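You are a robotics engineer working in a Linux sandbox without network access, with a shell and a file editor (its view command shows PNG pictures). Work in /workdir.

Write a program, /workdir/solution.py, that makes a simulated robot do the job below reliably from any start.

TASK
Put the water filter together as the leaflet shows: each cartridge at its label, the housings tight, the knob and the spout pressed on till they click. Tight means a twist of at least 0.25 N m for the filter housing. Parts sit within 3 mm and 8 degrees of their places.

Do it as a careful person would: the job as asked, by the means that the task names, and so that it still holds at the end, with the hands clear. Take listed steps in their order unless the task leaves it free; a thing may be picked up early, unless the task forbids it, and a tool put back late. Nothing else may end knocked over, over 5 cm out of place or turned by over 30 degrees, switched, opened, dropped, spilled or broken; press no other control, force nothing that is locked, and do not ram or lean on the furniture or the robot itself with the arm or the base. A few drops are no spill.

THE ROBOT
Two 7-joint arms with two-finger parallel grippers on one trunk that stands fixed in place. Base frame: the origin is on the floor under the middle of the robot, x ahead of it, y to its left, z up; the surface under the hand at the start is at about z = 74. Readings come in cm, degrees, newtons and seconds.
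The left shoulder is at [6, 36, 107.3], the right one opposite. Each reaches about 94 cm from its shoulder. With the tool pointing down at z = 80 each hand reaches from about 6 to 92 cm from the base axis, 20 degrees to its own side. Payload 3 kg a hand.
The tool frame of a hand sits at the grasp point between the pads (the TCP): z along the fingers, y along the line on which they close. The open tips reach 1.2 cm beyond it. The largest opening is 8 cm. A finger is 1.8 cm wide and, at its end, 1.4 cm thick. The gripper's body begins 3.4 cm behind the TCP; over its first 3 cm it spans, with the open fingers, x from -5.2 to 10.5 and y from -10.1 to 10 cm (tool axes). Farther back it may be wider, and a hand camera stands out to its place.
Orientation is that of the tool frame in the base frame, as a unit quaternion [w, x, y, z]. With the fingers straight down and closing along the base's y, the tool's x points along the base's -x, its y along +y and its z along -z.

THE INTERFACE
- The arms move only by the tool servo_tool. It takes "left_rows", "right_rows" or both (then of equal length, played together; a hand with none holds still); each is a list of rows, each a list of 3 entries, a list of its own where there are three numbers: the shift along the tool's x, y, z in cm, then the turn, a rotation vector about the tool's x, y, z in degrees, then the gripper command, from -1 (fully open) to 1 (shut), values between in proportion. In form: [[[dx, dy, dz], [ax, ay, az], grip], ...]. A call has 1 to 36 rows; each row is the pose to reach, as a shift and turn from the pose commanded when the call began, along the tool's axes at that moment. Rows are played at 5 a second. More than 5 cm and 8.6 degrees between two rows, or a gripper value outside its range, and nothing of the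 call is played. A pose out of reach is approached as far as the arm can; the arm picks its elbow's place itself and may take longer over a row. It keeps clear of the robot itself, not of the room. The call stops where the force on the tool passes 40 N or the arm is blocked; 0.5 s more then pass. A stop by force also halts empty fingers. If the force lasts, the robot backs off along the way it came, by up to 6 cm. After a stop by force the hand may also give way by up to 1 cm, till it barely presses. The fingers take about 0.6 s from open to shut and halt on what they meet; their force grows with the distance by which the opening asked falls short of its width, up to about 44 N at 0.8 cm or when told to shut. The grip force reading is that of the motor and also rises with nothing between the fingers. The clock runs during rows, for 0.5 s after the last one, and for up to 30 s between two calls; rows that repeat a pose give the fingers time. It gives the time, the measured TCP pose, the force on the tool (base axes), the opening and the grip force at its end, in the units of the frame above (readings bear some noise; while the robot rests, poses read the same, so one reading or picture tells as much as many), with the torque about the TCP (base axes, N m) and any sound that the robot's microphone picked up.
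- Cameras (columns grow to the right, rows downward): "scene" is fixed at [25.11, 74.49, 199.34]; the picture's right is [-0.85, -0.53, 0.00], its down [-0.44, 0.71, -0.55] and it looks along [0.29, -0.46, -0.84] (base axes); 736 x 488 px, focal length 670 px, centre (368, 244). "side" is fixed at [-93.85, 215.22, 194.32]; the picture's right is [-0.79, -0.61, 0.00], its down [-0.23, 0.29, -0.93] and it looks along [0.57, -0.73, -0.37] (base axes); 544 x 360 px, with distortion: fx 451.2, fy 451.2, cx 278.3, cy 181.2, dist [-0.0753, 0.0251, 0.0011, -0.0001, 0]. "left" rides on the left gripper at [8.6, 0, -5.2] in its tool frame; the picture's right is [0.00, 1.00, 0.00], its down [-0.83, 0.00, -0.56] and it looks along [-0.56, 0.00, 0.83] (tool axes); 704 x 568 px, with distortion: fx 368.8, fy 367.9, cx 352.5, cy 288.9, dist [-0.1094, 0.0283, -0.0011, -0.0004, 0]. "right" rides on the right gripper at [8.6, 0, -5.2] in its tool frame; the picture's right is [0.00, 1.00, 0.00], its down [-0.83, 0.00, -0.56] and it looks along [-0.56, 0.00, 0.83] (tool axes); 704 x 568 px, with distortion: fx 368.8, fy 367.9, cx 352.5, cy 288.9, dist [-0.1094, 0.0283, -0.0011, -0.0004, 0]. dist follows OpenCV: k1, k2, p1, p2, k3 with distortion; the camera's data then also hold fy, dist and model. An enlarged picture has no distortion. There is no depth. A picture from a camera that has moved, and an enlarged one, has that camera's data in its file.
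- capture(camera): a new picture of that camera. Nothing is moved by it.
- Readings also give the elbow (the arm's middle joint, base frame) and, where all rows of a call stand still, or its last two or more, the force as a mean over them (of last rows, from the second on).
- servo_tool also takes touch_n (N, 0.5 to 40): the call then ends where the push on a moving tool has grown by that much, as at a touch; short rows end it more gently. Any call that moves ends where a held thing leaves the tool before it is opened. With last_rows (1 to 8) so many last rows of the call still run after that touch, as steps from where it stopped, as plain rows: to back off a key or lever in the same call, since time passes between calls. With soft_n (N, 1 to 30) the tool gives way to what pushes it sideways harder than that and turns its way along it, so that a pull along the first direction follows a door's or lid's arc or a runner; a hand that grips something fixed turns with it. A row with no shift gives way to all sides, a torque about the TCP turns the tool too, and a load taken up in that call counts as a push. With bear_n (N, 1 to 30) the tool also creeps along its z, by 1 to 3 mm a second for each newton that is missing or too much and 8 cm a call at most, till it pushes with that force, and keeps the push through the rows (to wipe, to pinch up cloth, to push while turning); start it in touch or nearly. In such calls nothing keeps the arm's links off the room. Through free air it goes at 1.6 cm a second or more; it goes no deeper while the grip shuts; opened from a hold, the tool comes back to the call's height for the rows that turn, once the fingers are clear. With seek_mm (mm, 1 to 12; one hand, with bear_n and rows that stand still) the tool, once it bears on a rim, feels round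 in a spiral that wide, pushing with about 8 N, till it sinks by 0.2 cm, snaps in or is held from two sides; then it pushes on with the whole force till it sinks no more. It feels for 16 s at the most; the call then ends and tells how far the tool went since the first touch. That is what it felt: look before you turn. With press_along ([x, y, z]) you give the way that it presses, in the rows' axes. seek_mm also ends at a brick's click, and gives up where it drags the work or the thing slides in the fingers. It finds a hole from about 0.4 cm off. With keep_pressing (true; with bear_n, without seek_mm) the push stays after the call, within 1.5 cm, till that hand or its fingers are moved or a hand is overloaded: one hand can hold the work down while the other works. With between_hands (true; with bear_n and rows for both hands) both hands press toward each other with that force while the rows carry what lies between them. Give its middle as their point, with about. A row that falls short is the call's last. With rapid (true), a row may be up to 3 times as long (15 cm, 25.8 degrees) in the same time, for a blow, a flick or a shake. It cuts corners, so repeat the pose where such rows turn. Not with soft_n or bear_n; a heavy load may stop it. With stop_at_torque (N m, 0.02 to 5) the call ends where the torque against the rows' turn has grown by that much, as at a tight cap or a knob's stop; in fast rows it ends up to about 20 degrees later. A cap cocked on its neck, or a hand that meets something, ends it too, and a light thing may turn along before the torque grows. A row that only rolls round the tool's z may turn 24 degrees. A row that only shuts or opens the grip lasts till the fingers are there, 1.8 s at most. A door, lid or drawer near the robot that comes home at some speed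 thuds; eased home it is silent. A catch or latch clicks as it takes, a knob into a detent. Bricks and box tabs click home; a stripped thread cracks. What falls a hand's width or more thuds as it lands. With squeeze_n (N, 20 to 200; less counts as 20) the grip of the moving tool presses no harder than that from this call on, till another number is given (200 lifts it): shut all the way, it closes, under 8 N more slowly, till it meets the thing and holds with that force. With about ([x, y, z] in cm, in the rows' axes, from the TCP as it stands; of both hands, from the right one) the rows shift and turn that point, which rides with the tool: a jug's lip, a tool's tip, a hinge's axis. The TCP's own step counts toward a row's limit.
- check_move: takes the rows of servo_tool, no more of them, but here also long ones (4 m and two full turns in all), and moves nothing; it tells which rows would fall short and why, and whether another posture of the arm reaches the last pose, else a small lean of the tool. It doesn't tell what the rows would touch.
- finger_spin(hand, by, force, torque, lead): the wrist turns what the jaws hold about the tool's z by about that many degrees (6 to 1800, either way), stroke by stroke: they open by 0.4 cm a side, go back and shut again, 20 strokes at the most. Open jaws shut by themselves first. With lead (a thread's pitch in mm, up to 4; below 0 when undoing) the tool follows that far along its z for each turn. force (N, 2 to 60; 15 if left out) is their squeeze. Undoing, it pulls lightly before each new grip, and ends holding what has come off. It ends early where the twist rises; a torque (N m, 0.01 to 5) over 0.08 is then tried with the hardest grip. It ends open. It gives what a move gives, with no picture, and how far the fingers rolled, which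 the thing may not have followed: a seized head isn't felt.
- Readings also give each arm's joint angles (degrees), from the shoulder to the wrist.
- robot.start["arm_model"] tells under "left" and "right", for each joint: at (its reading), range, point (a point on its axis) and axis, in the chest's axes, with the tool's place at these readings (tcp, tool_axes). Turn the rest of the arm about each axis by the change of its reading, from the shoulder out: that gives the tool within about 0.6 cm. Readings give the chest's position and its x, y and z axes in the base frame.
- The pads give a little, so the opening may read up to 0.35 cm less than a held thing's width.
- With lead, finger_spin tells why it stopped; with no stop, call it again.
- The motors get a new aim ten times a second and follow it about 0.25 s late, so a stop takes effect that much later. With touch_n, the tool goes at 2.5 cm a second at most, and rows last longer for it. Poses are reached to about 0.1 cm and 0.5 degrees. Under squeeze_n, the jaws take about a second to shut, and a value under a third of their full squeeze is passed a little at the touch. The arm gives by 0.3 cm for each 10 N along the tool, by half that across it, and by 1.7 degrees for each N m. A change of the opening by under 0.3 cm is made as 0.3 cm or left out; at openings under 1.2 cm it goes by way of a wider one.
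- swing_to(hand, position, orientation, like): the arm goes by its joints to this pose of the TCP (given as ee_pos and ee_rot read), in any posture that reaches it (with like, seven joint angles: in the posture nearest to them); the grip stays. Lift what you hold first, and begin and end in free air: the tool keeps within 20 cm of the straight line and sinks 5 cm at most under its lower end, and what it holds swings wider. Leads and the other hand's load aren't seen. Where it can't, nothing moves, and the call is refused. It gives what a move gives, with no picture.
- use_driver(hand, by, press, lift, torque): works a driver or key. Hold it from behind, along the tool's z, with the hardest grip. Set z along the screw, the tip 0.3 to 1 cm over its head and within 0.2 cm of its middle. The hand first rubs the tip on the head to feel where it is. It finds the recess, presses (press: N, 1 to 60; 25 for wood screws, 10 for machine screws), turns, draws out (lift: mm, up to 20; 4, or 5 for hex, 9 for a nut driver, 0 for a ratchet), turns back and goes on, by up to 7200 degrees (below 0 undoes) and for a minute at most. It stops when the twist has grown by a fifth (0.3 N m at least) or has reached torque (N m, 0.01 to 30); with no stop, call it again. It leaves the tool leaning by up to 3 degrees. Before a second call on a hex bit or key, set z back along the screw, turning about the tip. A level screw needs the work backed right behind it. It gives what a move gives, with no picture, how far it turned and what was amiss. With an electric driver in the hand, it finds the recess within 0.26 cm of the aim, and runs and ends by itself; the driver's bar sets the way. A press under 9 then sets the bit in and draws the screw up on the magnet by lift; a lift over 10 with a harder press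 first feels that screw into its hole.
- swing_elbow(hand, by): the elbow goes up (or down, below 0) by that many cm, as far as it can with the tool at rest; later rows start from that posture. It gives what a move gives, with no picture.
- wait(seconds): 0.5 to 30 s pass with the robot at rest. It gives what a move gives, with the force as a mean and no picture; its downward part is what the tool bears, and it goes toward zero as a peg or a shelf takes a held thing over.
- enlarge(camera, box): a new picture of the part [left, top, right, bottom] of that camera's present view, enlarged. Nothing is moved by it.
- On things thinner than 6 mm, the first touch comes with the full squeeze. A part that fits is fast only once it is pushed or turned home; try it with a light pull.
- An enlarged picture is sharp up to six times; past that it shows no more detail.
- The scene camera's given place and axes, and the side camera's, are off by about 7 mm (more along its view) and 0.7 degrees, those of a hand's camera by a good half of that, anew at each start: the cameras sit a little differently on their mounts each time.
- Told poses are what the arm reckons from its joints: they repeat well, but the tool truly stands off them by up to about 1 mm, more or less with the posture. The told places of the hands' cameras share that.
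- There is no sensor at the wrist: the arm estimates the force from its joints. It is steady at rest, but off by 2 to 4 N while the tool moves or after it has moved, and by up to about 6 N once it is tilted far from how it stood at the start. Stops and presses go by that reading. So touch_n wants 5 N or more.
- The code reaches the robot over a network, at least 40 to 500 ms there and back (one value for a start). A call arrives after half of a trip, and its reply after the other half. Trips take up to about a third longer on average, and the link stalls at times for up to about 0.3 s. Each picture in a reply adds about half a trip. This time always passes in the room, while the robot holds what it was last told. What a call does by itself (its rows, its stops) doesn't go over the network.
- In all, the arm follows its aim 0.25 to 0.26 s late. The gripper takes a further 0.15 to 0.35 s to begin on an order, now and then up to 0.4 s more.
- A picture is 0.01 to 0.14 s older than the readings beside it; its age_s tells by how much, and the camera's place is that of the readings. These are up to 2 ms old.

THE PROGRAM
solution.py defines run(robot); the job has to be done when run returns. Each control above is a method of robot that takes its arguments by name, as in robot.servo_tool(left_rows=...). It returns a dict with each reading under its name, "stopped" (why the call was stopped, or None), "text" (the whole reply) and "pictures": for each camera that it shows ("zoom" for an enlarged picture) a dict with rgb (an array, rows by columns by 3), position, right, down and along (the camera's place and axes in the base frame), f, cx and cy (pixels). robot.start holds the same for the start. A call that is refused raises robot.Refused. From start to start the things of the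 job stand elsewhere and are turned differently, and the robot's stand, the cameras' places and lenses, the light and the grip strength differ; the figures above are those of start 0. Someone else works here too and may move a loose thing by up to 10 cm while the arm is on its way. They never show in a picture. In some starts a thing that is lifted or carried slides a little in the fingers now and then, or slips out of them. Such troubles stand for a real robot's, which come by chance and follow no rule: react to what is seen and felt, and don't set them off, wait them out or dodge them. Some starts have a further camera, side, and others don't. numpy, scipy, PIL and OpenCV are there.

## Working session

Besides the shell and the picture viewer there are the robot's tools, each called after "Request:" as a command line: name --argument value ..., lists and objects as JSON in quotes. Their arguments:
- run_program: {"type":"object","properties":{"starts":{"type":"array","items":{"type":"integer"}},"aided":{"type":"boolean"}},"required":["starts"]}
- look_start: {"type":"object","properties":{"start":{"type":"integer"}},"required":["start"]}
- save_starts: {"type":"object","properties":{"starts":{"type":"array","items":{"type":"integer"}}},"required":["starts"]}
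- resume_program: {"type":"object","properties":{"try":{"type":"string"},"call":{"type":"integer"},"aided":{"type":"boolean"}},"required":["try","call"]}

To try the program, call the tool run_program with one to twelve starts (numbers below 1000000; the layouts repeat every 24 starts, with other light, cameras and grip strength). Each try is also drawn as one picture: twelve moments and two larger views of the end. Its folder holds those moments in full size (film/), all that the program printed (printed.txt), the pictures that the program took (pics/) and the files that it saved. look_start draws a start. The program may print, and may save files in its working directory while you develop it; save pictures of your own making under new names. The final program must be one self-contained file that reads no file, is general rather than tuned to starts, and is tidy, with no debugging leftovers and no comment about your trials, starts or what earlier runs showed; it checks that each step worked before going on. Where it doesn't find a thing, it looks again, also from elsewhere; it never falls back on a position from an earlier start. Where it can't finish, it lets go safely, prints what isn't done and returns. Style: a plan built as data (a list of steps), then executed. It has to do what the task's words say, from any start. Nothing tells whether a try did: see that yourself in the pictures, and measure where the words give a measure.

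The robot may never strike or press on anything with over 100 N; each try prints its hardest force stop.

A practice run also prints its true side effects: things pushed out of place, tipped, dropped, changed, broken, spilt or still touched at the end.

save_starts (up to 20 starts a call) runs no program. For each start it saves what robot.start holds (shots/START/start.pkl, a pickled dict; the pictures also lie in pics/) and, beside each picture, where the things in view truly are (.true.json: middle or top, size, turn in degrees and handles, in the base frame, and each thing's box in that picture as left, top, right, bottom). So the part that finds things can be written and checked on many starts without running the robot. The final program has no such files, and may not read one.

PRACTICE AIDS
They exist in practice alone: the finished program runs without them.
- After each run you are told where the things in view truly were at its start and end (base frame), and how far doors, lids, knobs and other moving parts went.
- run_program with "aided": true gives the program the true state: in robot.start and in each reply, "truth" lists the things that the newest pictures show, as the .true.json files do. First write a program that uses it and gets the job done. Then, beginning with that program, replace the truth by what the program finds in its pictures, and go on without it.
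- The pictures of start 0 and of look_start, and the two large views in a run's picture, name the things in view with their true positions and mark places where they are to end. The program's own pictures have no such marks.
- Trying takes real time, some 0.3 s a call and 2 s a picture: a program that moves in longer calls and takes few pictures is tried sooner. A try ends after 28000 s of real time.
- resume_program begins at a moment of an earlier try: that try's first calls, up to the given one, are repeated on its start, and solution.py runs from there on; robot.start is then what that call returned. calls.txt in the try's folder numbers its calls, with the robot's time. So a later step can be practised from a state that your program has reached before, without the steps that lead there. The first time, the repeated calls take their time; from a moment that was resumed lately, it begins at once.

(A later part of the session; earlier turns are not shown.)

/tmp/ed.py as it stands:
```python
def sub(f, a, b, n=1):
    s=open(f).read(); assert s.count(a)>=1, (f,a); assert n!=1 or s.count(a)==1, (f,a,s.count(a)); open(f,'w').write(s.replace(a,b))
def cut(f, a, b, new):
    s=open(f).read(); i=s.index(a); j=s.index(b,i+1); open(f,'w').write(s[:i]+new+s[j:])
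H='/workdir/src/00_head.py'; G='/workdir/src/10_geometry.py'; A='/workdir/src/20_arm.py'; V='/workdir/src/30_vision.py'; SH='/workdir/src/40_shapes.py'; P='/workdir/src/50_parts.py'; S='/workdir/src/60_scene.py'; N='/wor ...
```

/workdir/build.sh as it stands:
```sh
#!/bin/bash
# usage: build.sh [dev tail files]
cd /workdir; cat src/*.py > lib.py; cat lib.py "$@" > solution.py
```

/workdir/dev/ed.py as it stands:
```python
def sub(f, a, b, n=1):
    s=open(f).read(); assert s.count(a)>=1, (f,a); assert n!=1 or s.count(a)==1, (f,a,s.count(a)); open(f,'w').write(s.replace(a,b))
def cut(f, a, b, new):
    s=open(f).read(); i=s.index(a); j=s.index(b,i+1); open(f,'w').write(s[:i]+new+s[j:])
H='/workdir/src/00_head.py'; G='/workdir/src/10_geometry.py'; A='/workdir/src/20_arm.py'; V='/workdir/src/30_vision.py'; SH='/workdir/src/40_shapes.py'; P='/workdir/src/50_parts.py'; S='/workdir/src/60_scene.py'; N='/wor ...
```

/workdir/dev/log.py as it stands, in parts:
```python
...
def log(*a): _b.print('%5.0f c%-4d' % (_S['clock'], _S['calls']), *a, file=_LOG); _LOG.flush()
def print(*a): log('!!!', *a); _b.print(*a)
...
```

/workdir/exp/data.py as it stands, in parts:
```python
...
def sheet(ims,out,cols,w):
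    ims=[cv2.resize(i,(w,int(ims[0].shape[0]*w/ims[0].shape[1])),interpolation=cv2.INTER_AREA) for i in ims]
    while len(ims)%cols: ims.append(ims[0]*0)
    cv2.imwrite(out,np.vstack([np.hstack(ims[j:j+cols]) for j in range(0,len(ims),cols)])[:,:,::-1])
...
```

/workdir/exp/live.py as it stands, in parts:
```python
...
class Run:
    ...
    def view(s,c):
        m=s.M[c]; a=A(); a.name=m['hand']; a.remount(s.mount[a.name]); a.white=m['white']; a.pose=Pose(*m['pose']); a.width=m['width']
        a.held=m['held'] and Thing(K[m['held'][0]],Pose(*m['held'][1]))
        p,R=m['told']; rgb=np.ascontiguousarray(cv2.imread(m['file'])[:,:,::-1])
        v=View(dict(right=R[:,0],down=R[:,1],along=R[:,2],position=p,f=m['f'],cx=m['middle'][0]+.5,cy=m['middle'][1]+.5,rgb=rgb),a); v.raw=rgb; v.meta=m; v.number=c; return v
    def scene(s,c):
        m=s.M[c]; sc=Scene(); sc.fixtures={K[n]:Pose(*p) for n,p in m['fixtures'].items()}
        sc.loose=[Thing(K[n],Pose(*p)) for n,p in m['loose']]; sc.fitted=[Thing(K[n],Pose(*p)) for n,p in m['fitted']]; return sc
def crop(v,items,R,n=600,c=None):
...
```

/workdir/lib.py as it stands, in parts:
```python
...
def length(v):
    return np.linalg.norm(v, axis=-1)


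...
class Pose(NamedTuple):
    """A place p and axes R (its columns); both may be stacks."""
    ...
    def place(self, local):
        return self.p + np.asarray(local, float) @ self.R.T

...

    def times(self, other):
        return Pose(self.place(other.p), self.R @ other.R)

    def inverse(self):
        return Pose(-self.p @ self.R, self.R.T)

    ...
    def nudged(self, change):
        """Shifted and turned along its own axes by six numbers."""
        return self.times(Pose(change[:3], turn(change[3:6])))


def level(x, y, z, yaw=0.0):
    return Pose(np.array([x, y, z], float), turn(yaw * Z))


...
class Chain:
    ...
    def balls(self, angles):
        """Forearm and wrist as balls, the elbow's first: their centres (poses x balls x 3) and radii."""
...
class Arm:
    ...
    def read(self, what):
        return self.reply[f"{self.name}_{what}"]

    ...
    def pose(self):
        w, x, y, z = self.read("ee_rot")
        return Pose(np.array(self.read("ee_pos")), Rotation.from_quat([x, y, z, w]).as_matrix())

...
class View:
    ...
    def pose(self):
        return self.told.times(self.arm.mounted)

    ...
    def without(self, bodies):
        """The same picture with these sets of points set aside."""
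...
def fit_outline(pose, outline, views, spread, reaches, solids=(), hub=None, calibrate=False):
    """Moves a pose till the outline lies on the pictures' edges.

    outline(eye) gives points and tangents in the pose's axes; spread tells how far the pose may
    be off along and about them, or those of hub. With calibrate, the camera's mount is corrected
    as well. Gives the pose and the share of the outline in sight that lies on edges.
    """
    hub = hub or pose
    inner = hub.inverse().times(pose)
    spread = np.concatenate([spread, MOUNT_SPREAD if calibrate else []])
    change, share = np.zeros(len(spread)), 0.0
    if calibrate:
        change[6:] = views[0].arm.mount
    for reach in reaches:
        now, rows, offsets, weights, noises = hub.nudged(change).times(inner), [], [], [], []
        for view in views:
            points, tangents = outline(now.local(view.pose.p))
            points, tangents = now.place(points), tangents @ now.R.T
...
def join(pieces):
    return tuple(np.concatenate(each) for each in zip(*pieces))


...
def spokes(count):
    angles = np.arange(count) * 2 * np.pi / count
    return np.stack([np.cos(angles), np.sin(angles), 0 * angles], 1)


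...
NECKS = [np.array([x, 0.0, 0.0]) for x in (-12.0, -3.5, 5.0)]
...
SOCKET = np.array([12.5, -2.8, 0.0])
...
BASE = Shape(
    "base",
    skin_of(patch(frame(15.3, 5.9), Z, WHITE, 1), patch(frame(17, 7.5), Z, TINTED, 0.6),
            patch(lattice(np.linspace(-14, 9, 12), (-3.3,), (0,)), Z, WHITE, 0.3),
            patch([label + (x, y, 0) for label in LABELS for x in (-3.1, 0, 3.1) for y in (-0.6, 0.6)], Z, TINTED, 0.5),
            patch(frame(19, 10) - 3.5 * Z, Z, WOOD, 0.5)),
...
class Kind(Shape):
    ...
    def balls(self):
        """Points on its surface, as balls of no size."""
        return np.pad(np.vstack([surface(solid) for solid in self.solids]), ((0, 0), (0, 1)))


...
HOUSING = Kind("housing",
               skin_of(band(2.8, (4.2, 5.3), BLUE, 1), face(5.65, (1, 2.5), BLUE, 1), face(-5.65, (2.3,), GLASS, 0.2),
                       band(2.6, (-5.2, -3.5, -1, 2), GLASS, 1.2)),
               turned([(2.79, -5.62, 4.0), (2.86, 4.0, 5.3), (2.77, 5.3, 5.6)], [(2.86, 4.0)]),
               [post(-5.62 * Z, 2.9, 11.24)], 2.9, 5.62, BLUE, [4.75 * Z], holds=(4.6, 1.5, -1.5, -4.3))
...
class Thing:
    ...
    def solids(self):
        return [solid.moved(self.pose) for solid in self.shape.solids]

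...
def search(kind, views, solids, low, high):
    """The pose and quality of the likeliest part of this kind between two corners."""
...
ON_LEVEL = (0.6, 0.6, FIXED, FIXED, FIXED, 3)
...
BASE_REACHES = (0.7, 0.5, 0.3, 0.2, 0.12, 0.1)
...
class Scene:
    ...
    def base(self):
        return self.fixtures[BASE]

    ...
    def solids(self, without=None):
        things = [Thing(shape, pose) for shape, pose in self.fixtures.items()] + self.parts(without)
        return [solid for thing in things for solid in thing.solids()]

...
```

```bash
cd /workdir && c=$(grep 'does not get tight' runs/037_start18/log.txt | head -1 | awk '{print substr($2,2)}'); awk -v a=$((c-22)) -v b=$((c)) '{c=substr($2,2)+0; if(c>=a && c<=b) print}' runs/037_start18/log.txt | grep -v swing_ | sed 's/  */ /g' | cut -c1-330; echo; grep "finge\|not get tight\|move fit" runs/037_start18/log.txt | tail -n +16 | sed 's/  */ /g; s/{.*}//' | cut -c1-200 | head -50
```

```text
 1060 c575 servo l {'touch_n': 7} [48. -0.13 84.25] F [-0.3, 0.5, 2.2] w 7.18 gf 0.1 
 1065 c579 servo l {'squeeze_n': 40} [47.99 -0.14 84.28] F [0.0, 0.2, 1.0] w 5.7 gf 27.9 
 1066 c580 wait l {'seconds': 0.5} [47.99 -0.14 84.28] F [-0.2, 0.3, 1.0] w 5.7 gf 28.1 
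 1072 c584 see_held housing [584] share 0.62 moved [-0.29 0.02 0.01] [ 0. -0.98 0. ] est tilt 1.0 yaw 0.1
 1072 c584 fit track_base base [584] share 0.83 moved [-0.02 0.03 -0. ] [ 0. -0. 0.] at [66.23 -1.32 77.5 ] yaw -89.7
 1075 c586 see_held housing [586] share 0.71 moved [-0.1 0.04 0.06] [-0. -0.68 -0. ] est tilt 0.6 yaw 0.6
 1075 c586 fit track_base base [586] share 0.69 moved [ 0.02 -0.05 -0. ] [-0. -0. 0.01] at [66.25 -1.37 77.5 ] yaw -89.7
 1075 c586 fit track_base base [586] share 0.85 moved [-0.01 0.1 -0. ] [ 0. -0. 0.06] at [66.22 -1.34 77.5 ] yaw -89.8
 1085 c590 servo l {'touch_n': 6} [66.08 2.17 89.14] F [0.5, -0.2, 0.9] w 5.7 gf 27.8 stopped in row 27 (left hand): the force on the tool changed by as much as was asked; the 
 1129 c591 finge l {'hand': 'left', 'by': 720, 'force': 25, 'torque': 0.4, 'lead': 3} [66.29 2.33 89.36] F [0.9, 1.1, -0.2] w 7.18 gf 0.1 fingers rolled: 720.0
 1181 c592 finge l {'hand': 'left', 'by': 720, 'force': 25, 'torque': 0.4, 'lead': 3} [66.4 2.4 89.73] F [1.3, -0.2, 0.2] w 7.14 gf 0.1 fingers rolled: 720.0
 1234 c593 finge l {'hand': 'left', 'by': 720, 'force': 25, 'torque': 0.4, 'lead': 3} [66.5 2.18 89.99] F [1.0, 0.2, -0.1] w 7.14 gf 0.0 fingers rolled: 720.0
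 1290 c594 finge l {'hand': 'left', 'by': 720, 'force': 25, 'torque': 0.4, 'lead': 3} [66.96 2.4 90.75] F [1.0, -0.3, -1.3] w 0.04 gf 0.1 the grip shut on nothing fingers rolled: 600.0
 1295 c597 !!! housing tight on neck 2: the housing does not get tight

 948 c520 finge l  [66.21 10.58 88.22] F [0.0, -0.3, 0.2] w 7.29 gf 0.1 the twist at the wrist rose to the torque asked for fingers rolled: 166.0
 1029 c560 move fit 2 left housing [48.05 -0.08 79.62] cost 0.0 pick[tw 0 lean 0] put[tw 0 lean 0] [66.23 2.16 88.9 ] 0.3s
 1046 c570 move fit 2 left housing [48. -0.09 79.62] cost 0.0 pick[tw 0 lean 0] put[tw 0 lean 0] [66.23 2.16 88.9 ] 0.4s
 1129 c591 finge l  [66.29 2.33 89.36] F [0.9, 1.1, -0.2] w 7.18 gf 0.1 fingers rolled: 720.0
 1181 c592 finge l  [66.4 2.4 89.73] F [1.3, -0.2, 0.2] w 7.14 gf 0.1 fingers rolled: 720.0
 1234 c593 finge l  [66.5 2.18 89.99] F [1.0, 0.2, -0.1] w 7.14 gf 0.0 fingers rolled: 720.0
 1290 c594 finge l  [66.96 2.4 90.75] F [1.0, -0.3, -1.3] w 0.04 gf 0.1 the grip shut on nothing fingers rolled: 600.0
 1295 c597 !!! housing tight on neck 2: the housing does not get tight
 1345 c638 move fit 2 left housing [66.58 2.24 83.12] cost 0.2 pick[tw -45 lean 0] put[tw 0 lean 0] [66.28 2.14 88.9 ] 0.3s
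 1379 c647 move fit 2 left housing [66.36 2.27 83.47] cost 0.2 pick[tw 45 lean 0] put[tw 0 lean 0] [66.28 2.14 88.9 ] 0.4s
 1440 c658 finge l  [66.28 2.1 88.37] F [1.6, 0.6, -0.3] w 7.25 gf 0.0 fingers rolled: 720.0
 1493 c659 finge l  [66.27 2.04 88.66] F [1.4, 1.7, -0.1] w 7.25 gf 0.0 fingers rolled: 720.0
 1545 c660 finge l  [66.21 1.92 89.05] F [1.0, 1.3, -1.4] w 7.25 gf 0.1 fingers rolled: 720.0
 1597 c661 finge l  [66.11 1.81 89.27] F [2.3, 0.9, 0.9] w 7.22 gf 0.1 fingers rolled: 720.0
 1603 c664 !!! housing tight on neck 2: the housing does not get tight
 1650 c704 move fit 2 right housing [66.53 2.06 83.12] cost 0.2 pick[tw -45 lean 0] put[tw 0 lean 0] [66.27 2.13 88.9 ] 0.5s
 1683 c711 move fit 2 right housing [66.32 1.99 83.55] cost 0.1 pick[tw -30 lean 0] put[tw 0 lean 0] [66.27 2.13 88.9 ] 0.3s
 1750 c720 finge r  [66.37 2.11 88.47] F [0.3, -2.9, -1.0] w 7.25 gf 0.1 fingers rolled: 720.0
 1802 c721 finge r  [66.36 2. 88.65] F [-0.8, 0.4, -2.0] w 7.25 gf 0.0 fingers rolled: 720.0
 1854 c722 finge r  [66.23 1.85 88.94] F [-0.5, -1.6, -0.9] w 7.22 gf 0.0 fingers rolled: 720.0
 1905 c723 finge r  [66.23 1.92 89.24] F [0.2, -2.1, -1.2] w 7.22 gf 0.0 fingers rolled: 720.0
 1910 c726 !!! housing tight on neck 2: the housing does not get tight
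 1963 c768 move fit 2 left housing [66.41 2.12 83.47] cost 0.2 pick[tw -45 lean 0] put[tw 0 lean 0] [66.27 2.14 88.9 ] 0.4s
 2000 c777 move fit 2 left housing [66.3 2.17 83.52] cost 0.1 pick[tw -30 lean 0] put[tw 0 lean 0] [66.27 2.14 88.9 ] 0.3s
 2058 c786 finge l  [66.11 2.21 88.29] F [1.5, 1.3, -1.2] w 7.25 gf 0.0 fingers rolled: 720.0
 2110 c787 finge l  [66.24 1.94 88.53] F [1.3, 0.4, 0.0] w 7.25 gf 0.2 fingers rolled: 720.0
 2161 c788 finge l  [66.18 2.05 88.71] F [1.4, 0.8, -1.9] w 7.22 gf 0.0 fingers rolled: 720.0
 2212 c789 finge l  [66.06 2.02 89.05] F [0.7, 0.9, -0.1] w 7.22 gf 0.0 fingers rolled: 720.0
 2219 c792 !!! housing tight on neck 2: the housing does not get tight
 2266 c832 move fit 2 right housing [66.33 2.02 83.47] cost 0.2 pick[tw -30 lean 0] put[tw 0 lean 0] [66.27 2.15 88.9 ] 0.4s
 2296 c840 move fit 2 right housing [66.24 2.03 83.57] cost 0.1 pick[tw -30 lean 0] put[tw 0 lean 0] [66.27 2.15 88.9 ] 0.3s
 2368 c852 finge r  [66.23 2.02 88.26] F [0.9, -3.4, -0.4] w 7.25 gf 0.0 fingers rolled: 720.0
 2420 c853 finge r  [66.38 1.95 88.42] F [-0.1, -3.3, -0.5] w 7.25 gf 0.0 fingers rolled: 720.0
 2471 c854 finge r  [66.31 1.97 88.68] F [-0.2, -3.7, -3.6] w 7.22 gf 0.1 fingers rolled: 720.0
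 2522 c855 finge r  [66.29 1.87 88.91] F [0.5, -2.3, 0.6] w 7.22 gf 0.0 fingers rolled: 720.0
 2528 c858 !!! housing tight on neck 2: the housing does not get tight
 2581 c900 move fit 2 left housing [66.61 2.14 83.12] cost 0.2 pick[tw -45 lean 0] put[tw 0 lean 0] [66.26 2.14 88.9 ] 0.2s
 2612 c909 move fit 2 left housing [66.33 2.1 83.46] cost 0.2 pick[tw 30 lean 0] put[tw 0 lean 0] [66.26 2.14 88.9 ] 0.3s
 2674 c921 finge l  [66.43 2.26 88.21] F [0.2, -0.2, -1.4] w 7.18 gf 0.1 fingers rolled: 720.0
 2728 c922 finge l  [66.37 2.29 88.33] F [0.8, -0.3, -2.0] w 7.18 gf 0.1 fingers rolled: 720.0
 2782 c923 finge l  [66.3 2.34 88.52] F [1.1, 0.2, -1.2] w 7.18 gf 0.1 fingers rolled: 720.0
 2834 c924 finge l  [66.51 2.33 88.76] F [0.9, 0.1, -1.9] w 7.18 gf 0.2 fingers rolled: 720.0
 2840 c927 !!! housing tight on neck 2: the housing does not get tight
 2887 c967 move fit 2 right housing [66.48 2.28 83.12] cost 0.2 pick[tw -45 lean 0] put[tw 0 lean 0] [66.27 2.13 88.9 ] 0.3s
 2915 c975 move fit 2 right housing [66.25 2.19 83.55] cost 0.1 pick[tw 29 lean 0] put[tw 0 lean 0] [66.27 2.13 88.9 ] 0.2s
 2982 c984 finge r  [66.19 2.22 88.13] F [1.3, -3.4, -1.7] w 7.18 gf 0.1 fingers rolled: 720.0
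 3035 c985 finge r  [66.47 1.96 88.3 ] F [0.3, -3.0, -1.8] w 7.18 gf 0.0 fingers rolled: 720.0
 3088 c986 finge r  [66.66 2.04 88.54] F [2.8, -2.5, -0.2] w 7.18 gf 0.0 fingers rolled: 720.0
 3140 c987 finge r  [66.56 2.1 88.65] F [-0.4, -1.9, 0.0] w 7.18 gf 0.0 fingers rolled: 720.0
 3144 c990 !!! housing tight on neck 2: the housing does not get tight
```

```bash
cd /workdir && export OMP_NUM_THREADS=1 && python - <<'E'
import sys; sys.path.insert(0,'exp')
from live import *
r=Run('037_start16')
last=None
for c,m in r.M.items():
    if 'base' in m['fixtures']:
        p,R=m['fixtures']['base']; t=np.round(R[:,2],4).tolist()+[round(p[2],3)]
        if t!=last: print(c,p,t)
        last=t
for c in (640,642,646,649): print(c, r.M[c]['held'][1][0], r.M[c]['pose'][0])
E
grep -n "move fit\|finge" runs/037_start16/log.txt | tail -14 | sed 's/  */ /g; s/{.*}//' | cut -c1-170; echo; awk '{c=substr($2,2)+0; if(c>=1020 && c<=1075) print}' runs/037_start18/log.txt | grep -v "swing_\|track_base\|       "| sed 's/  */ /g' | cut -c1-230
```

```text
10 [66.49 -1.41 77.5 ] [0.0, 0.0, 1.0, np.float64(77.5)]
482 [66.08 -1.43 77.5 ] [0.0, -0.0, 0.9999, np.float64(77.5)]
535 [66.05 -1.42 77.5 ] [0.0, -0.0, 0.9998, np.float64(77.5)]
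580 [66.01 -1.44 77.5 ] [0.0, -0.0, 0.9993, np.float64(77.5)]
591 [65.98 -1.45 77.5 ] [0.0, -0.0, 0.9979, np.float64(77.5)]
599 [65.86 -1.41 77.5 ] [0.0, -0.0, 0.9937, np.float64(77.5)]
642 [65.9 -1.4 77.5] [0.0, -0.0, 0.9812, np.float64(77.5)]
646 [65.98 -1.4  77.5 ] [0.0, -0.0, 0.9448, np.float64(77.5)]
711 [83.21 -9.03 77.5 ] [0.0, 0.0, 1.0, np.float64(77.5)]
640 [ 0.03 -0.    4.64] [ 65.72  -6.55 100.65]
642 [-0.06 -0.01  4.59] [65.68 -6.36 98.49]
646 [-0.18 -0.    4.63] [65.74 -6.38 88.88]
649 [-0.03  0.    4.55] [65.73 -6.43 88.9 ]
187: 569 c387 move fit 3 left mineral cartridge [70.41 33.65 79.95] cost 0.3 pick[tw 0 lean 0] put[tw 0 lean 0] [66.37 -6.48 85.25] 0.4s
215: 657 c441 move fit 1 left housing [45.12 -0.04 79.62] cost 0.1 pick[tw 0 lean 0] put[tw 0 lean 0] [66.36 10.54 88.9 ] 0.4s
217: 666 c448 move fit 1 left housing [45.08 -0.09 79.62] cost 0.1 pick[tw 0 lean 0] put[tw 0 lean 0] [66.36 10.54 88.9 ] 0.3s
228: 742 c466 finge l  [66.19 10.56 88.43] F [1.3, -2.3, -0.3] w 7.22 gf 0.1 fingers rolled: 720.0
229: 781 c467 finge l  [66.05 10.61 88.2 ] F [1.2, -1.2, -0.6] w 7.25 gf 0.1 the twist at the wrist rose to the torque asked for fingers rolled: 294.0
258: 933 c558 move fit 2 right housing [45.09 0.01 79.62] cost 0.1 pick[tw 0 lean 0] put[tw 0 lean 0] [66.04 2.08 88.9 ] 0.3s
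260: 942 c565 move fit 2 right housing [45.01 0.02 79.62] cost 0.1 pick[tw 0 lean 0] put[tw 0 lean 0] [66.04 2.08 88.9 ] 0.4s
271: 1029 c583 finge r  [66.06 2.11 88.36] F [0.8, -1.0, -1.2] w 7.22 gf 0.1 fingers rolled: 720.0
272: 1057 c584 finge r  [66.06 2.18 88.21] F [-0.5, -0.9, -0.2] w 7.18 gf 0.1 the twist at the wrist rose to the torque asked for fingers rolled: 188.0
289: 1120 c622 move fit 3 right housing [45.01 -0. 79.62] cost 0.1 pick[tw 0 lean 0] put[tw -1 lean 0] [65.75 -6.41 88.83] 0.4s
291: 1130 c629 move fit 3 right housing [45.02 0.07 79.62] cost 0.1 pick[tw 0 lean 0] put[tw -1 lean 0] [65.75 -6.41 88.83] 0.4s
308: 1251 c652 finge r  [65.91 -6.59 88.33] F [0.4, -0.3, 0.4] w 7.25 gf 0.0 fingers rolled: 720.0
309: 1279 c653 finge r  [65.84 -6.53 88.2 ] F [0.1, 0.2, -1.3] w 7.25 gf 0.0 the twist at the wrist rose to the torque asked for fingers rolled: 181.0
310: 1334 c654 finge r  [65.74 -6.58 88.82] F [-0.1, -2.0, -0.6] w 7.22 gf 0.0 fingers rolled: -720.0

 3195 c1031 standing_spout 0 [995, 998, 1001] q 1.54 yaw -91.1 
 3195 c1031 parts (12 s cpu, total 334)
 3195 c1031 housing [ 76.37 -49.9 76.85] tilt 90 
 3195 c1031 housing [66.51 2.23 83.12] tilt 0 
 3195 c1031 knob [ 63.12 -30.6 76.3 ] tilt 0 
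 3195 c1031 spout [ 65.1 -40.5 83.3] tilt 1 
 3195 c1031 collar [ 54.83 -24.72 74.7 ] tilt 0 
 3195 c1031 move fit 2 left housing [66.51 2.23 83.12] cost 0.2 pick[tw -45 lean 0] put[tw 0 lean 0] [66.26 2.15 88.9 ] 0.2s
 3225 c1040 track housing [66.51 2.04 83.12] tilt 0 2.9s
 3225 c1040 move fit 2 left housing [66.51 2.04 83.12] cost 0.2 pick[tw -45 lean 0] put[tw 0 lean 0] [66.26 2.15 88.9 ] 0.3s
 3234 c1043 fit confirm housing [1043] share 0.35 moved [-0.01 0.07 0. ] [-0. 0. -0.] at [66.5 2.12 83.12] 
 3237 c1044 servo l {'touch_n': 9} [66.59 2.14 89.16] F [1.9, 0.9, -1.2] w 7.18 gf 0.1 
 3239 c1045 servo l {'touch_n': 7} [66.44 2.13 87.7 ] F [1.3, 1.0, -0.5] w 7.18 gf 0.0 
 3244 c1049 servo l {'squeeze_n': 40} [66.55 2.1 87.67] F [2.0, 0.2, -1.5] w 5.74 gf 28.2 
 3246 c1050 wait l {'seconds': 0.5} [66.55 2.1 87.67] F [2.0, 0.2, -1.3] w 5.74 gf 28.5 
 3247 c1051 servo l {'touch_n': 6} [66.41 2.03 88.17] F [-3.4, 3.1, 1.0] w 5.7 gf 27.4 stopped in row 3 (left hand): the force on the tool passed its limit at 40 N (the readings
 3289 c1052 finge l {'hand': 'left', 'by': 720, 'force': 25, 'torque': 0.4, 'lead': 3} [66.28 2.22 87.67] F [1.4, 0.3, -1.0] w 7.22 gf 0.0 fingers rolled: 720.0
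 3315 c1053 finge l {'hand': 'left', 'by': 720, 'force': 25, 'torque': 0.4, 'lead': 3} [66.33 2.22 87.64] F [1.5, -1.1, -1.9] w 7.25 gf 0.1 the twist at the wrist rose to the torque asked for fingers rolled: 156.0
 3332 c1064 move set_down right housing [ 76.37 -49.9 76.85] cost 11.8 pick[tw 173 lean 21] put[tw -75 lean 70] [45.19 -0.73 78.39] 2.3s
```

```bash
cd /workdir && export OMP_NUM_THREADS=1 && python - <<'E'
import sys; sys.path.insert(0,'exp')
from live import *
for s in range(12,24):
    r=Run('037_start%d'%s)
    bad=[(c,round(abs(np.linalg.norm(m['fixtures']['base'][1],axis=0)-1).max(),3)) for c,m in r.M.items() if 'base' in m['fixtures']]
    print(s,[ (c,float(e)) for c,e in bad if e>0.004][:60:4])
r=Run('037_start18')
ims=[]
for c in [k for k in r.M if 584<=k<=590][:2]+[k for k in r.M if 640<=k<=652][:3]+[k for k in r.M if 1033<=k<=1040][:1]:
    v=r.view(c); sc=r.scene(c); seat=sc.base.times(level(*NECKS[1]+6.05*Z))
    ims.append(crop(v,[(HOUSING,seat)],8.5,500))
sheet(ims,'v/a.jpg',3,500)
E
awk '{c=substr($2,2)+0; if(c>=645 && c<=662) print}' runs/037_start18/log.txt | grep -v "swing_\|track_base\|       "| sed 's/  */ /g' | cut -c1-200;  grep -n "^ *\(590\|591\|658\) " runs/037_start18/calls.txt | cut -c1-300
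```

```text
12 [(601, 0.007)]
13 [(594, 0.008), (613, 0.008), (625, 0.008), (639, 0.008), (651, 0.023), (670, 0.023), (684, 0.023), (696, 0.023)]
14 []
15 [(591, 0.008)]
16 [(599, 0.006), (626, 0.006), (642, 0.019), (673, 0.055), (685, 0.055), (700, 0.055)]
17 [(683, 0.005), (708, 0.041), (737, 0.041), (762, 0.041)]
18 []
19 [(554, 0.005), (583, 0.045)]
20 [(552, 0.005), (579, 0.042), (609, 0.042), (640, 0.12), (652, 0.12), (667, 0.12)]
21 [(582, 0.013), (594, 0.013), (610, 0.013), (624, 0.037), (638, 0.037)]
22 [(595, 0.005), (620, 0.005)]
23 [(528, 0.013), (540, 0.013), (554, 0.013), (566, 0.04), (601, 0.04), (625, 0.04)]
 1379 c647 track housing [66.36 2.27 83.47] tilt 1 4.6s
 1379 c647 move fit 2 left housing [66.36 2.27 83.47] cost 0.2 pick[tw 45 lean 0] put[tw 0 lean 0] [66.28 2.14 88.9 ] 0.4s
 1387 c650 fit confirm housing [650] share 0.55 moved [-0.04 -0.03 -0. ] [-0. -0. -0.] at [66.32 2.25 83.47] 
590:590 1085.2 s servo_tool
591:591 1128.7 s finger_spin
658:658 1440.5 s finger_spin
```

View /workdir/v/a.jpg

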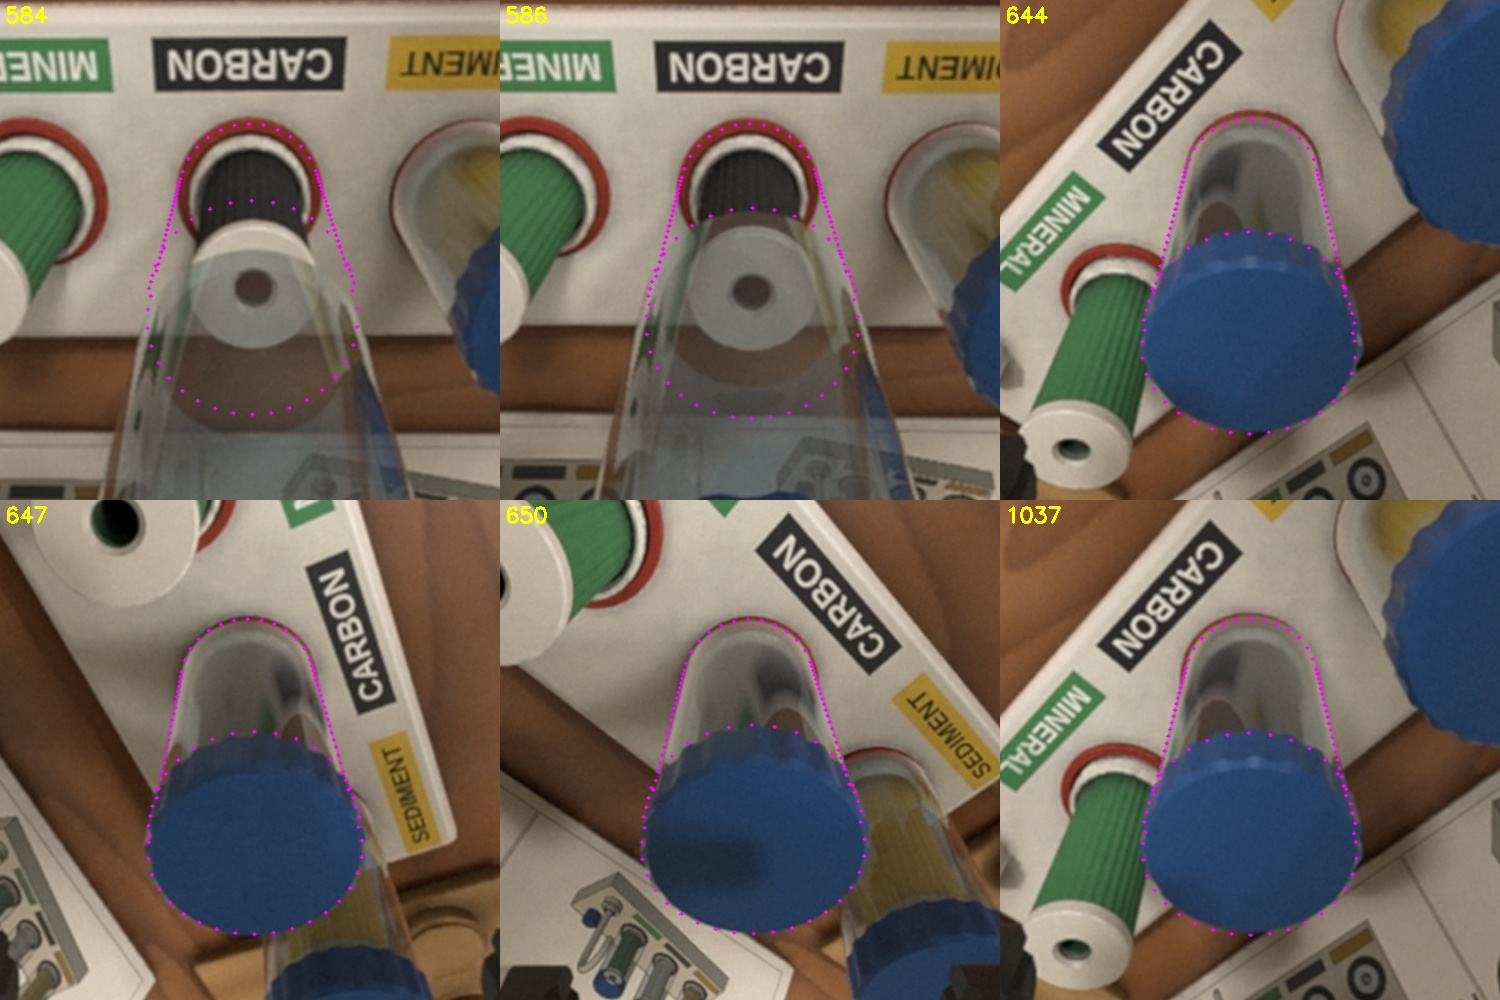

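```bash
cd /workdir && python - <<'E'
import glob,re
for f in sorted(glob.glob('runs/037*/log.txt')):
    L=[l for l in open(f) if 'swing' not in l]
    out=[]
    for k,l in enumerate(L):
        if 'finge' in l and 'finge' not in L[k-1] and '!!!' not in l:
            j=k-1
            while 'servo' not in L[j]: j-=1
            g=lambda s:[float(x) for x in re.search(r'\} \[([^\]]*)\]',s).group(1).split()]
            F=re.search(r'F \[([^\]]*)\]',L[j]).group(1).split(',')[2]
            i=j
            while 'squeeze' not in L[i]: i-=1
            sp=[]
            m=k
            while 'finge' in L[m]: sp.append('%.2f/%s'%(g(L[m])[2],re.search(r'rolled: (-?\d+)',L[m]).group(1))); m+=1
            out.append('%.2f(%.2f) Fz%s %s -> %s'%(g(L[j])[2],g(L[j])[2]-g(L[i])[2]+79.62,F,'T' if 'changed' in L[j] else 'X' if 'limit' in L[j] else '-',' '.join(sp[:2])))
    print(f[14:16],' | '.join(out[:4]))
E
grep -n "40 N\|passed its limit" runs/037*/log.txt | sed 's/  */ /g' | cut -c1-150
```

```text
12 88.86(83.06) Fz 0.7 T -> 88.32/720 88.14/182 | 88.89(84.28) Fz -2.2 T -> 88.26/720 88.11/188 | 88.85(84.23) Fz 0.1 T -> 88.25/720 88.11/187
13 88.95(84.30) Fz -0.5 T -> 88.44/720 88.33/188 | 89.05(84.51) Fz -0.9 T -> 88.34/720 88.09/346 | 88.86(84.31) Fz -0.2 T -> 88.27/720 88.13/182
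14 88.90(83.08) Fz -0.3 T -> 88.40/720 88.27/182 | 88.86(84.27) Fz 2.3 T -> 88.46/720 88.29/181 | 88.82(84.28) Fz 1.8 T -> 88.34/720 88.23/171
15 88.95(83.05) Fz 1.1 T -> 88.34/720 88.14/182 | 88.86(84.24) Fz 1.2 T -> 88.27/720 88.11/171 | 88.88(84.28) Fz -0.2 T -> 88.32/720 88.16/191
16 88.89(84.27) Fz -1.6 T -> 88.43/720 88.20/294 | 88.82(84.26) Fz -1.1 T -> 88.36/720 88.21/188 | 88.89(84.25) Fz -0.3 T -> 88.33/720 88.20/181
17 88.82(84.25) Fz 1.2 T -> 88.25/720 88.11/191 | 89.09(84.51) Fz -1.2 T -> 88.57/720 88.22/430 | 88.89(84.28) Fz -2.6 T -> 88.37/720 88.14/171
18 88.90(84.27) Fz 0.3 T -> 88.40/720 88.22/166 | 89.14(84.48) Fz 0.9 T -> 89.36/720 89.73/720 | 88.34(79.88) Fz -2.3 - -> 88.37/720 88.66/720 | 88.38(79.86) Fz -3.1 - -> 88.47/720 88.65/720
19 88.85(83.04) Fz 0.7 T -> 88.24/720 88.03/182 | 88.85(84.25) Fz 1.0 T -> 88.17/720 87.96/188 | 88.91(84.28) Fz 0.9 T -> 88.34/720 88.22/192
20 88.82(84.28) Fz 1.3 T -> 88.31/720 88.20/191 | 88.90(84.27) Fz 0.2 T -> 88.38/720 88.22/191 | 88.86(84.27) Fz 1.2 T -> 88.31/720 88.24/191
21 88.85(83.06) Fz -4.0 T -> 88.27/720 88.15/192 | 88.82(84.25) Fz 0.1 T -> 88.26/720 88.14/182
22 88.89(83.07) Fz 0.1 T -> 88.25/720 88.08/181 | 89.08(84.47) Fz 0.5 T -> 88.65/720 88.28/423 | 88.87(84.27) Fz 0.5 T -> 88.15/720 88.03/191
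23 88.80(83.05) Fz 1.6 T -> 88.32/720 88.21/192 | 88.87(83.04) Fz 1.5 T -> 88.39/720 88.25/182 | 89.14(84.51) Fz -0.2 T -> 88.84/720 88.57/414
runs/037_start12/log.txt:85: 352 c181 servo r {'squeeze_n': 40} [56.08 16.61 75.23] F [0.3, 1.8, 0.3] w 0.65 gf 0.1 stopped in row 1 (right hand): the
runs/037_start13/log.txt:106: 389 c232 servo l {'squeeze_n': 40} [54.37 35.42 75.26] F [1.6, 0.1, 0.4] w 1.19 gf 0.0 stopped in row 1 (left hand): the
runs/037_start17/log.txt:113: 447 c264 servo l {'bear_n': 7, 'press_along': [-0.0, 0.0, 1.0]} [66.37 -5.23 79.93] F [0.8, 1.8, 0.2] w 5.31 gf 0.1 stop
runs/037_start18/log.txt:452: 3247 c1051 servo l {'touch_n': 6} [66.41 2.03 88.17] F [-3.4, 3.1, 1.0] w 5.7 gf 27.4 stopped in row 3 (left hand): the 
runs/037_start19/log.txt:80: 280 c180 servo l {'squeeze_n': 40} [51.26 25.82 75.25] F [1.4, 1.7, 1.7] w 0.55 gf 25.1 stopped in row 1 (left hand): the
runs/037_start19/log.txt:112: 371 c240 servo l {} [51.88 38.24 75.22] F [-0.5, 1.9, 1.5] w 1.71 gf 0.1 stopped in row 2 (left hand): the force on the 
```

```bash
cd /workdir && export OMP_NUM_THREADS=1 && python - <<'E'
exec(open('dev/ed.py').read())
sub(V,'''    hub = hub or pose
    inner = hub.inverse().times(pose)
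''','''    hub, inner = (hub, hub.inverse().times(pose)) if hub else (pose, level(0, 0, 0))
''')
sub(G,'''    def times(self, other):
        return Pose(self.place(other.p), self.R @ other.R)
''','''    def times(self, other):
        R = self.R @ other.R
        return Pose(self.place(other.p), 1.5 * R - 0.5 * R @ R.T @ R)       # keeps rounding errors from growing
''')
sub(V,'''    hub, inner = (hub, hub.inverse().times(pose)) if hub else (pose, level(0, 0, 0))
''','''    hub = hub or pose
    inner = hub.inverse().times(pose)
''')
E
grep -n "times(" src/*.py | wc -l; ./build.sh; cat > exp/t50.py <<'E'
import sys; sys.path.insert(0,'/workdir/exp')
from live import *
import live
def fix(p):
    u,_,vt=np.linalg.svd(p.R); return Pose(p.p,u@vt)
p=level(60,0,77.5,-93)
for k in range(3000): p=p.nudged(np.r_[0,0,0,0,0,.01]).times(p.inverse().times(p))
print(abs(p.R.T@p.R-np.eye(3)).max())
import collections
S=collections.defaultdict(list)
for s in range(12,24):
    r=Run('037_start%d'%s); last=None
    for c,m in r.M.items():
        if not m['held'] or m['held'][0] not in ('collar','knob','spout'): continue
        sc=r.scene(c); sc.fixtures[BASE]=fix(sc.base)
        if length((m['pose'][0]-sc.base.place(SOCKET+3*Y))[:2])>7: continue
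        if len([1 for x in S[m['held'][0]] if x[0]==s])>=2: continue
        v=r.view(c); a=v.arm; w=v.without([a.pose.place(a.held.balls[:,:3])])
        f=lambda start,v: fit_outline(start,BASE.outline,[v],ON_LEVEL,BASE_REACHES,sc.solids())
        p0,s0=f(sc.base,v); p1,s1=f(sc.base,w)
        wrong=[f(sc.base.nudged(np.r_[d,0,0,0]),w) for d in np.vstack([k*spokes(6) for k in (1.5,4,7)])]
        wrong=[(round(sh,2),round(length(p.place(SOCKET)-p1.place(SOCKET)),1)) for p,sh in wrong if length(p.place(SOCKET)-p1.place(SOCKET))>0.4]
        S[m['held'][0]].append((s,c,round(s0,2),round(s1,2),round(length(p1.place(SOCKET)-sc.base.place(SOCKET)),2),max(wrong)[0]))
for k,v in S.items(): print(k,' '.join('%d/%d:%.2f,%.2f,d%.2f,w%.2f |'%x for x in v))
E
python exp/t50.py
```

```text
34
2.220446049250313e-16
knob 12/635:0.79,0.79,d0.01,w0.48 | 12/637:0.77,0.77,d0.00,w0.44 | 13/873:0.81,0.81,d0.13,w0.52 | 13/875:0.80,0.80,d0.04,w0.44 | 14/836:0.79,0.79,d0.07,w0.48 | 14/838:0.76,0.76,d0.02,w0.43 | 15/631:0.80,0.80,d0.02,w0.50 | 15/633:0.77,0.77,d0.01,w0.43 | 17/870:0.79,0.79,d0.05,w0.47 | 17/872:0.78,0.78,d0.01,w0.44 | 18/1155:0.80,0.80,d0.01,w0.47 | 18/1157:0.78,0.78,d0.00,w0.38 | 19/595:0.70,0.70,d0.31,w0.31 | 19/597:0.69,0.69,d0.01,w0.29 | 20/623:0.73,0.73,d0.09,w0.32 | 20/625:0.70,0.70,d0.03,w0.32 | 22/765:0.78,0.78,d0.16,w0.43 | 22/767:0.75,0.75,d0.02,w0.39 | 23/686:0.78,0.78,d0.05,w0.48 | 23/688:0.75,0.75,d0.03,w0.41 |
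collar 12/682:0.63,0.63,d0.28,w0.49 | 12/684:0.70,0.70,d0.03,w0.46 | 13/916:0.71,0.71,d0.10,w0.65 | 13/918:0.76,0.78,d0.01,w0.70 | 14/876:0.68,0.72,d0.26,w0.54 | 14/878:0.52,0.65,d0.14,w0.51 | 15/668:0.60,0.69,d0.08,w0.57 | 15/670:0.54,0.83,d0.01,w0.59 | 17/967:0.69,0.69,d0.11,w0.52 | 17/969:0.60,0.77,d0.03,w0.60 | 18/1254:0.62,0.62,d0.02,w0.50 | 18/1256:0.67,0.67,d0.01,w0.55 | 19/640:0.52,0.60,d0.04,w0.52 | 19/716:0.52,0.59,d0.09,w0.49 | 20/733:0.60,0.58,d0.11,w0.43 | 20/735:0.58,0.59,d0.03,w0.58 | 22/798:0.74,0.72,d0.21,w0.61 | 22/800:0.58,0.67,d0.04,w0.53 | 23/719:0.74,0.74,d0.04,w0.59 | 23/721:0.68,0.82,d0.04,w0.68 |
spout 12/730:0.80,0.80,d0.19,w0.28 | 12/732:0.66,0.80,d0.03,w0.40 | 13/959:0.81,0.83,d0.07,w0.29 | 13/961:0.67,0.83,d0.02,w0.40 | 14/1469:0.79,0.80,d0.19,w0.28 | 14/1471:0.73,0.82,d0.03,w0.40 | 15/777:0.77,0.79,d0.13,w0.40 | 15/779:0.62,0.78,d0.03,w0.41 | 17/1001:0.73,0.73,d0.06,w0.37 | 17/1003:0.54,0.64,d0.05,w0.42 | 18/1293:0.85,0.86,d0.10,w0.33 | 18/1295:0.70,0.85,d0.01,w0.31 | 20/773:0.79,0.83,d0.03,w0.28 | 20/775:0.68,0.80,d0.06,w0.27 | 22/833:0.81,0.83,d0.05,w0.32 | 22/835:0.68,0.85,d0.04,w0.39 | 23/755:0.80,0.81,d0.06,w0.30 | 23/757:0.66,0.83,d0.03,w0.29 |
```

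```bash
cd /workdir && grep -n '!!!\|move \|parts (\|       housing\|travel failed' runs/037_start21/log.txt | awk '{c=substr($3,2)+0; if(c>=380 && c<=700) print}' | sed 's/  */ /g' | cut -c1-170 | head -30; echo;  grep '!!!\|move .*housing\|       housing\|travel failed' runs/037_start13/log.txt | sed 's/  */ /g' | cut -c1-150 | tail -n +4 | head -40
```

```text
193: 663 c385 move fit 2 right housing [ 76.9 -24.69 80.82] cost 0.1 pick[tw 0 lean 0] put[tw -18 lean 0] [72.44 1.32 88.9 ] 0.4s
207: 799 c417 move set_down right housing [ 91. -29.4 76.85] cost 22.7 pick[tw 105 lean 24] put[tw 89 lean 9] [48. -1.36 77.69] 1.2s
209: 808 c423 move set_down right housing [ 91.02 -29.4 76.85] cost 22.6 pick[tw 105 lean 24] put[tw 89 lean 9] [48. -1.36 77.69] 0.8s
215: 824 c431 travel failed: the right hand has no free way to [48. -1. 81.]
216: 824 c431 !!! housing tight on neck 1: the right hand has no free way to [48. -1. 81.]
219: 862 c452 travel failed: the left hand has no free way to [ 78. 28. 106.]
220: 887 c470 travel failed: the right hand has no free way to [ 78. -32. 106.]
223: 890 c473 parts (11 s cpu, total 110)
224: 890 c473 housing [ 90.33 -28.44 76.85] tilt 90 
225: 890 c473 housing [ 68.46 -59.35 76.85] tilt 90 
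229: 890 c473 move roll right housing [ 90.33 -28.44 76.85] cost 9.2 pick[tw 59 lean 35] put[tw 59 lean 35] [ 86.31 -29.28 81.33] 9.6s
232: 925 c480 move roll right housing [ 90.23 -28.49 76.85] cost 9.0 pick[tw 74 lean 19] put[tw 75 lean 19] [ 86.84 -29.03 81.22] 5.4s
236: 948 c487 move set_down right housing [ 88.47 -30.05 76.85] cost 22.4 pick[tw 125 lean 42] put[tw -90 lean 40] [48. -4.81 77.51] 2.0s
238: 960 c494 move set_down right housing [ 88.32 -30.19 76.85] cost 23.2 pick[tw 127 lean 33] put[tw -75 lean 29] [49.22 -4.54 77.59] 0.8s
248: 1000 c513 move set_down left housing [48.02 -0.14 76.9 ] cost 4.7 pick[tw -72 lean 30] put[tw -15 lean 59] [48. 0. 84.22] 2.9s
252: 1021 c524 move set_down left housing [48.27 0.01 76.85] cost 4.7 pick[tw -73 lean 30] put[tw -15 lean 59] [48. 0. 84.22] 2.4s
262: 1056 c542 move fit 1 left housing [47.99 -0.05 79.62] cost 0.1 pick[tw 0 lean 0] put[tw -3 lean 0] [73.05 9.75 88.89] 0.3s
264: 1067 c549 move fit 1 left housing [47.9 -0.22 79.62] cost 0.0 pick[tw 0 lean 0] put[tw -3 lean 0] [73.05 9.75 88.89] 0.2s
279: 1188 c579 !!! housing tight on neck 3: no part for it can be taken
280: 1210 c591 travel failed: the left hand has no free way to [ 78. 28. 106.]
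282: 1236 c610 travel failed: the right hand has no free way to [ 78. -32. 106.]
285: 1239 c613 parts (9 s cpu, total 165)
286: 1239 c613 housing [ 68.45 -59.35 76.85] tilt 90 
290: 1239 c613 !!! housing tight on neck 3: no part for it can be taken
291: 1277 c627 travel failed: the left hand has no free way to [ 78. 28. 106.]
292: 1301 c644 travel failed: the right hand has no free way to [ 78. -32. 106.]
296: 1304 c647 parts (11 s cpu, total 189)
297: 1304 c647 housing [ 68.47 -59.35 76.85] tilt 90 
301: 1304 c647 !!! housing tight on neck 3: no part for it can be taken
302: 1346 c661 travel failed: the left hand has no free way to [ 78. 28. 106.]

 586 c355 move set_down right housing [ 72.16 -54.28 76.85] cost 11.5 pick[tw 131 lean 21] put[tw 105 lean 70] [44.81 0.73 78.39] 3.3s
 613 c367 move set_down right housing [ 72.04 -54.33 76.85] cost 11.4 pick[tw 133 lean 21] put[tw 105 lean 70] [44.81 0.73 78.39] 1.4s
 628 c375 travel failed: the right hand has no free way to [45. 1. 82.]
 628 c375 !!! housing tight on neck 1: the right hand has no free way to [45. 1. 82.]
 698 c424 housing [ 82.91 -31.66 76.85] tilt 90 
 698 c424 housing [ 71.9 -54.59 76.85] tilt 90 
 698 c424 housing [ 82.08 -41.38 77.63] tilt 99 
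 698 c424 move set_down right housing [ 71.9 -54.59 76.85] cost 12.1 pick[tw 130 lean 24] put[tw 150 lean 70] [44.35 0.38 78.39] 3.4s
 742 c431 move set_down right housing [ 71.78 -54.62 76.85] cost 12.0 pick[tw 132 lean 24] put[tw 150 lean 70] [44.35 0.38 78.39] 1.7s
 780 c450 move fit 1 right housing [45.06 0.05 79.62] cost 0.1 pick[tw 0 lean 0] put[tw -1 lean 0] [63.97 6.85 88.9 ] 0.3s
 793 c457 move fit 1 right housing [44.92 0.04 79.62] cost 0.1 pick[tw 0 lean 0] put[tw -1 lean 0] [63.97 6.85 88.9 ] 0.3s
 924 c491 move set_down right housing [ 82.91 -31.66 76.85] cost 15.1 pick[tw 91 lean 0] put[tw 89 lean 0] [45. -1.5 76.9] 2.9s
 938 c498 move set_down right housing [ 82.83 -31.65 76.85] cost 15.1 pick[tw 91 lean 0] put[tw 89 lean 0] [45. -1.5 76.9] 1.4s
 972 c515 move set_down left housing [45. 0.01 76.9 ] cost 3.5 pick[tw 89 lean 40] put[tw -104 lean 50] [45. -0. 84.22] 5.4s
 995 c526 move set_down left housing [44.62 -0.07 76.85] cost 3.5 pick[tw 89 lean 39] put[tw -104 lean 50] [45. -0. 84.22] 2.1s
 1035 c545 move fit 2 left housing [44.98 -0.09 79.62] cost 0.1 pick[tw 0 lean 0] put[tw -2 lean 0] [63.68 -1.81 88.9 ] 0.4s
 1047 c552 move fit 2 left housing [44.94 0. 79.62] cost 0.1 pick[tw 0 lean 0] put[tw -2 lean 0] [63.68 -1.81 88.9 ] 0.3s
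 1186 c586 move set_down right housing [ 82.08 -41.38 77.63] cost 13.8 pick[tw -29 lean 8] put[tw 89 lean 0] [45. -0.3 76.9] 3.5s
 1209 c597 move set_down right housing [ 82.06 -41.82 76.85] cost 13.6 pick[tw -26 lean 0] put[tw 89 lean 0] [45. 2.5 76.9] 3.1s
 1226 c603 !!! housing tight on neck 3: the fingers met something on their way to the housing
 1282 c645 housing [ 82.16 -41.55 77.51] tilt 98 
 1282 c645 move set_down right housing [ 82.16 -41.55 77.51] cost 14.3 pick[tw 151 lean 1] put[tw 90 lean 9] [45. 4.3 76.9] 2.2s
 1316 c651 move set_down right housing [ 82.02 -41.96 76.85] cost 15.0 pick[tw 155 lean 0] put[tw 89 lean 0] [45. 8.3 76.9] 2.9s
 1334 c656 !!! housing tight on neck 3: the housing is not where it was
 1392 c699 housing [ 82.14 -41.54 77.54] tilt 99 
 1392 c699 move set_down right housing [ 82.14 -41.54 77.54] cost 14.3 pick[tw 150 lean 1] put[tw 90 lean 9] [45. 4.3 76.9] 3.1s
 1430 c705 move set_down right housing [ 82.02 -41.96 76.85] cost 15.0 pick[tw 155 lean 0] put[tw 89 lean 0] [45. 8.3 76.9] 2.8s
 1448 c710 !!! housing tight on neck 3: the housing is not where it was
 1507 c754 housing [ 82.15 -41.55 77.51] tilt 99 
 1507 c754 move set_down right housing [ 82.15 -41.55 77.51] cost 14.3 pick[tw 150 lean 1] put[tw 90 lean 9] [45. 4.3 76.9] 2.1s
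 1537 c760 move set_down right housing [ 81.98 -41.52 77.51] cost 14.3 pick[tw 150 lean 3] put[tw 90 lean 9] [45. 4.3 76.9] 3.4s
 1587 c782 move set_down left housing [45.03 0.02 76.9 ] cost 3.6 pick[tw -90 lean 30] put[tw -104 lean 59] [45. -0. 84.22] 1.6s
 1606 c793 move set_down left housing [45.09 0.28 76.85] cost 3.6 pick[tw -90 lean 30] put[tw -104 lean 59] [45. -0. 84.22] 2.3s
 1638 c810 move fit 3 left housing [45.03 -0.07 79.62] cost 0.1 pick[tw 0 lean 0] put[tw -2 lean 0] [ 63.15 -10.33 88.9 ] 0.4s
 1650 c817 move fit 3 left housing [45.06 0.08 79.62] cost 0.1 pick[tw 0 lean 0] put[tw -2 lean 0] [ 63.15 -10.33 88.9 ] 0.3s
```

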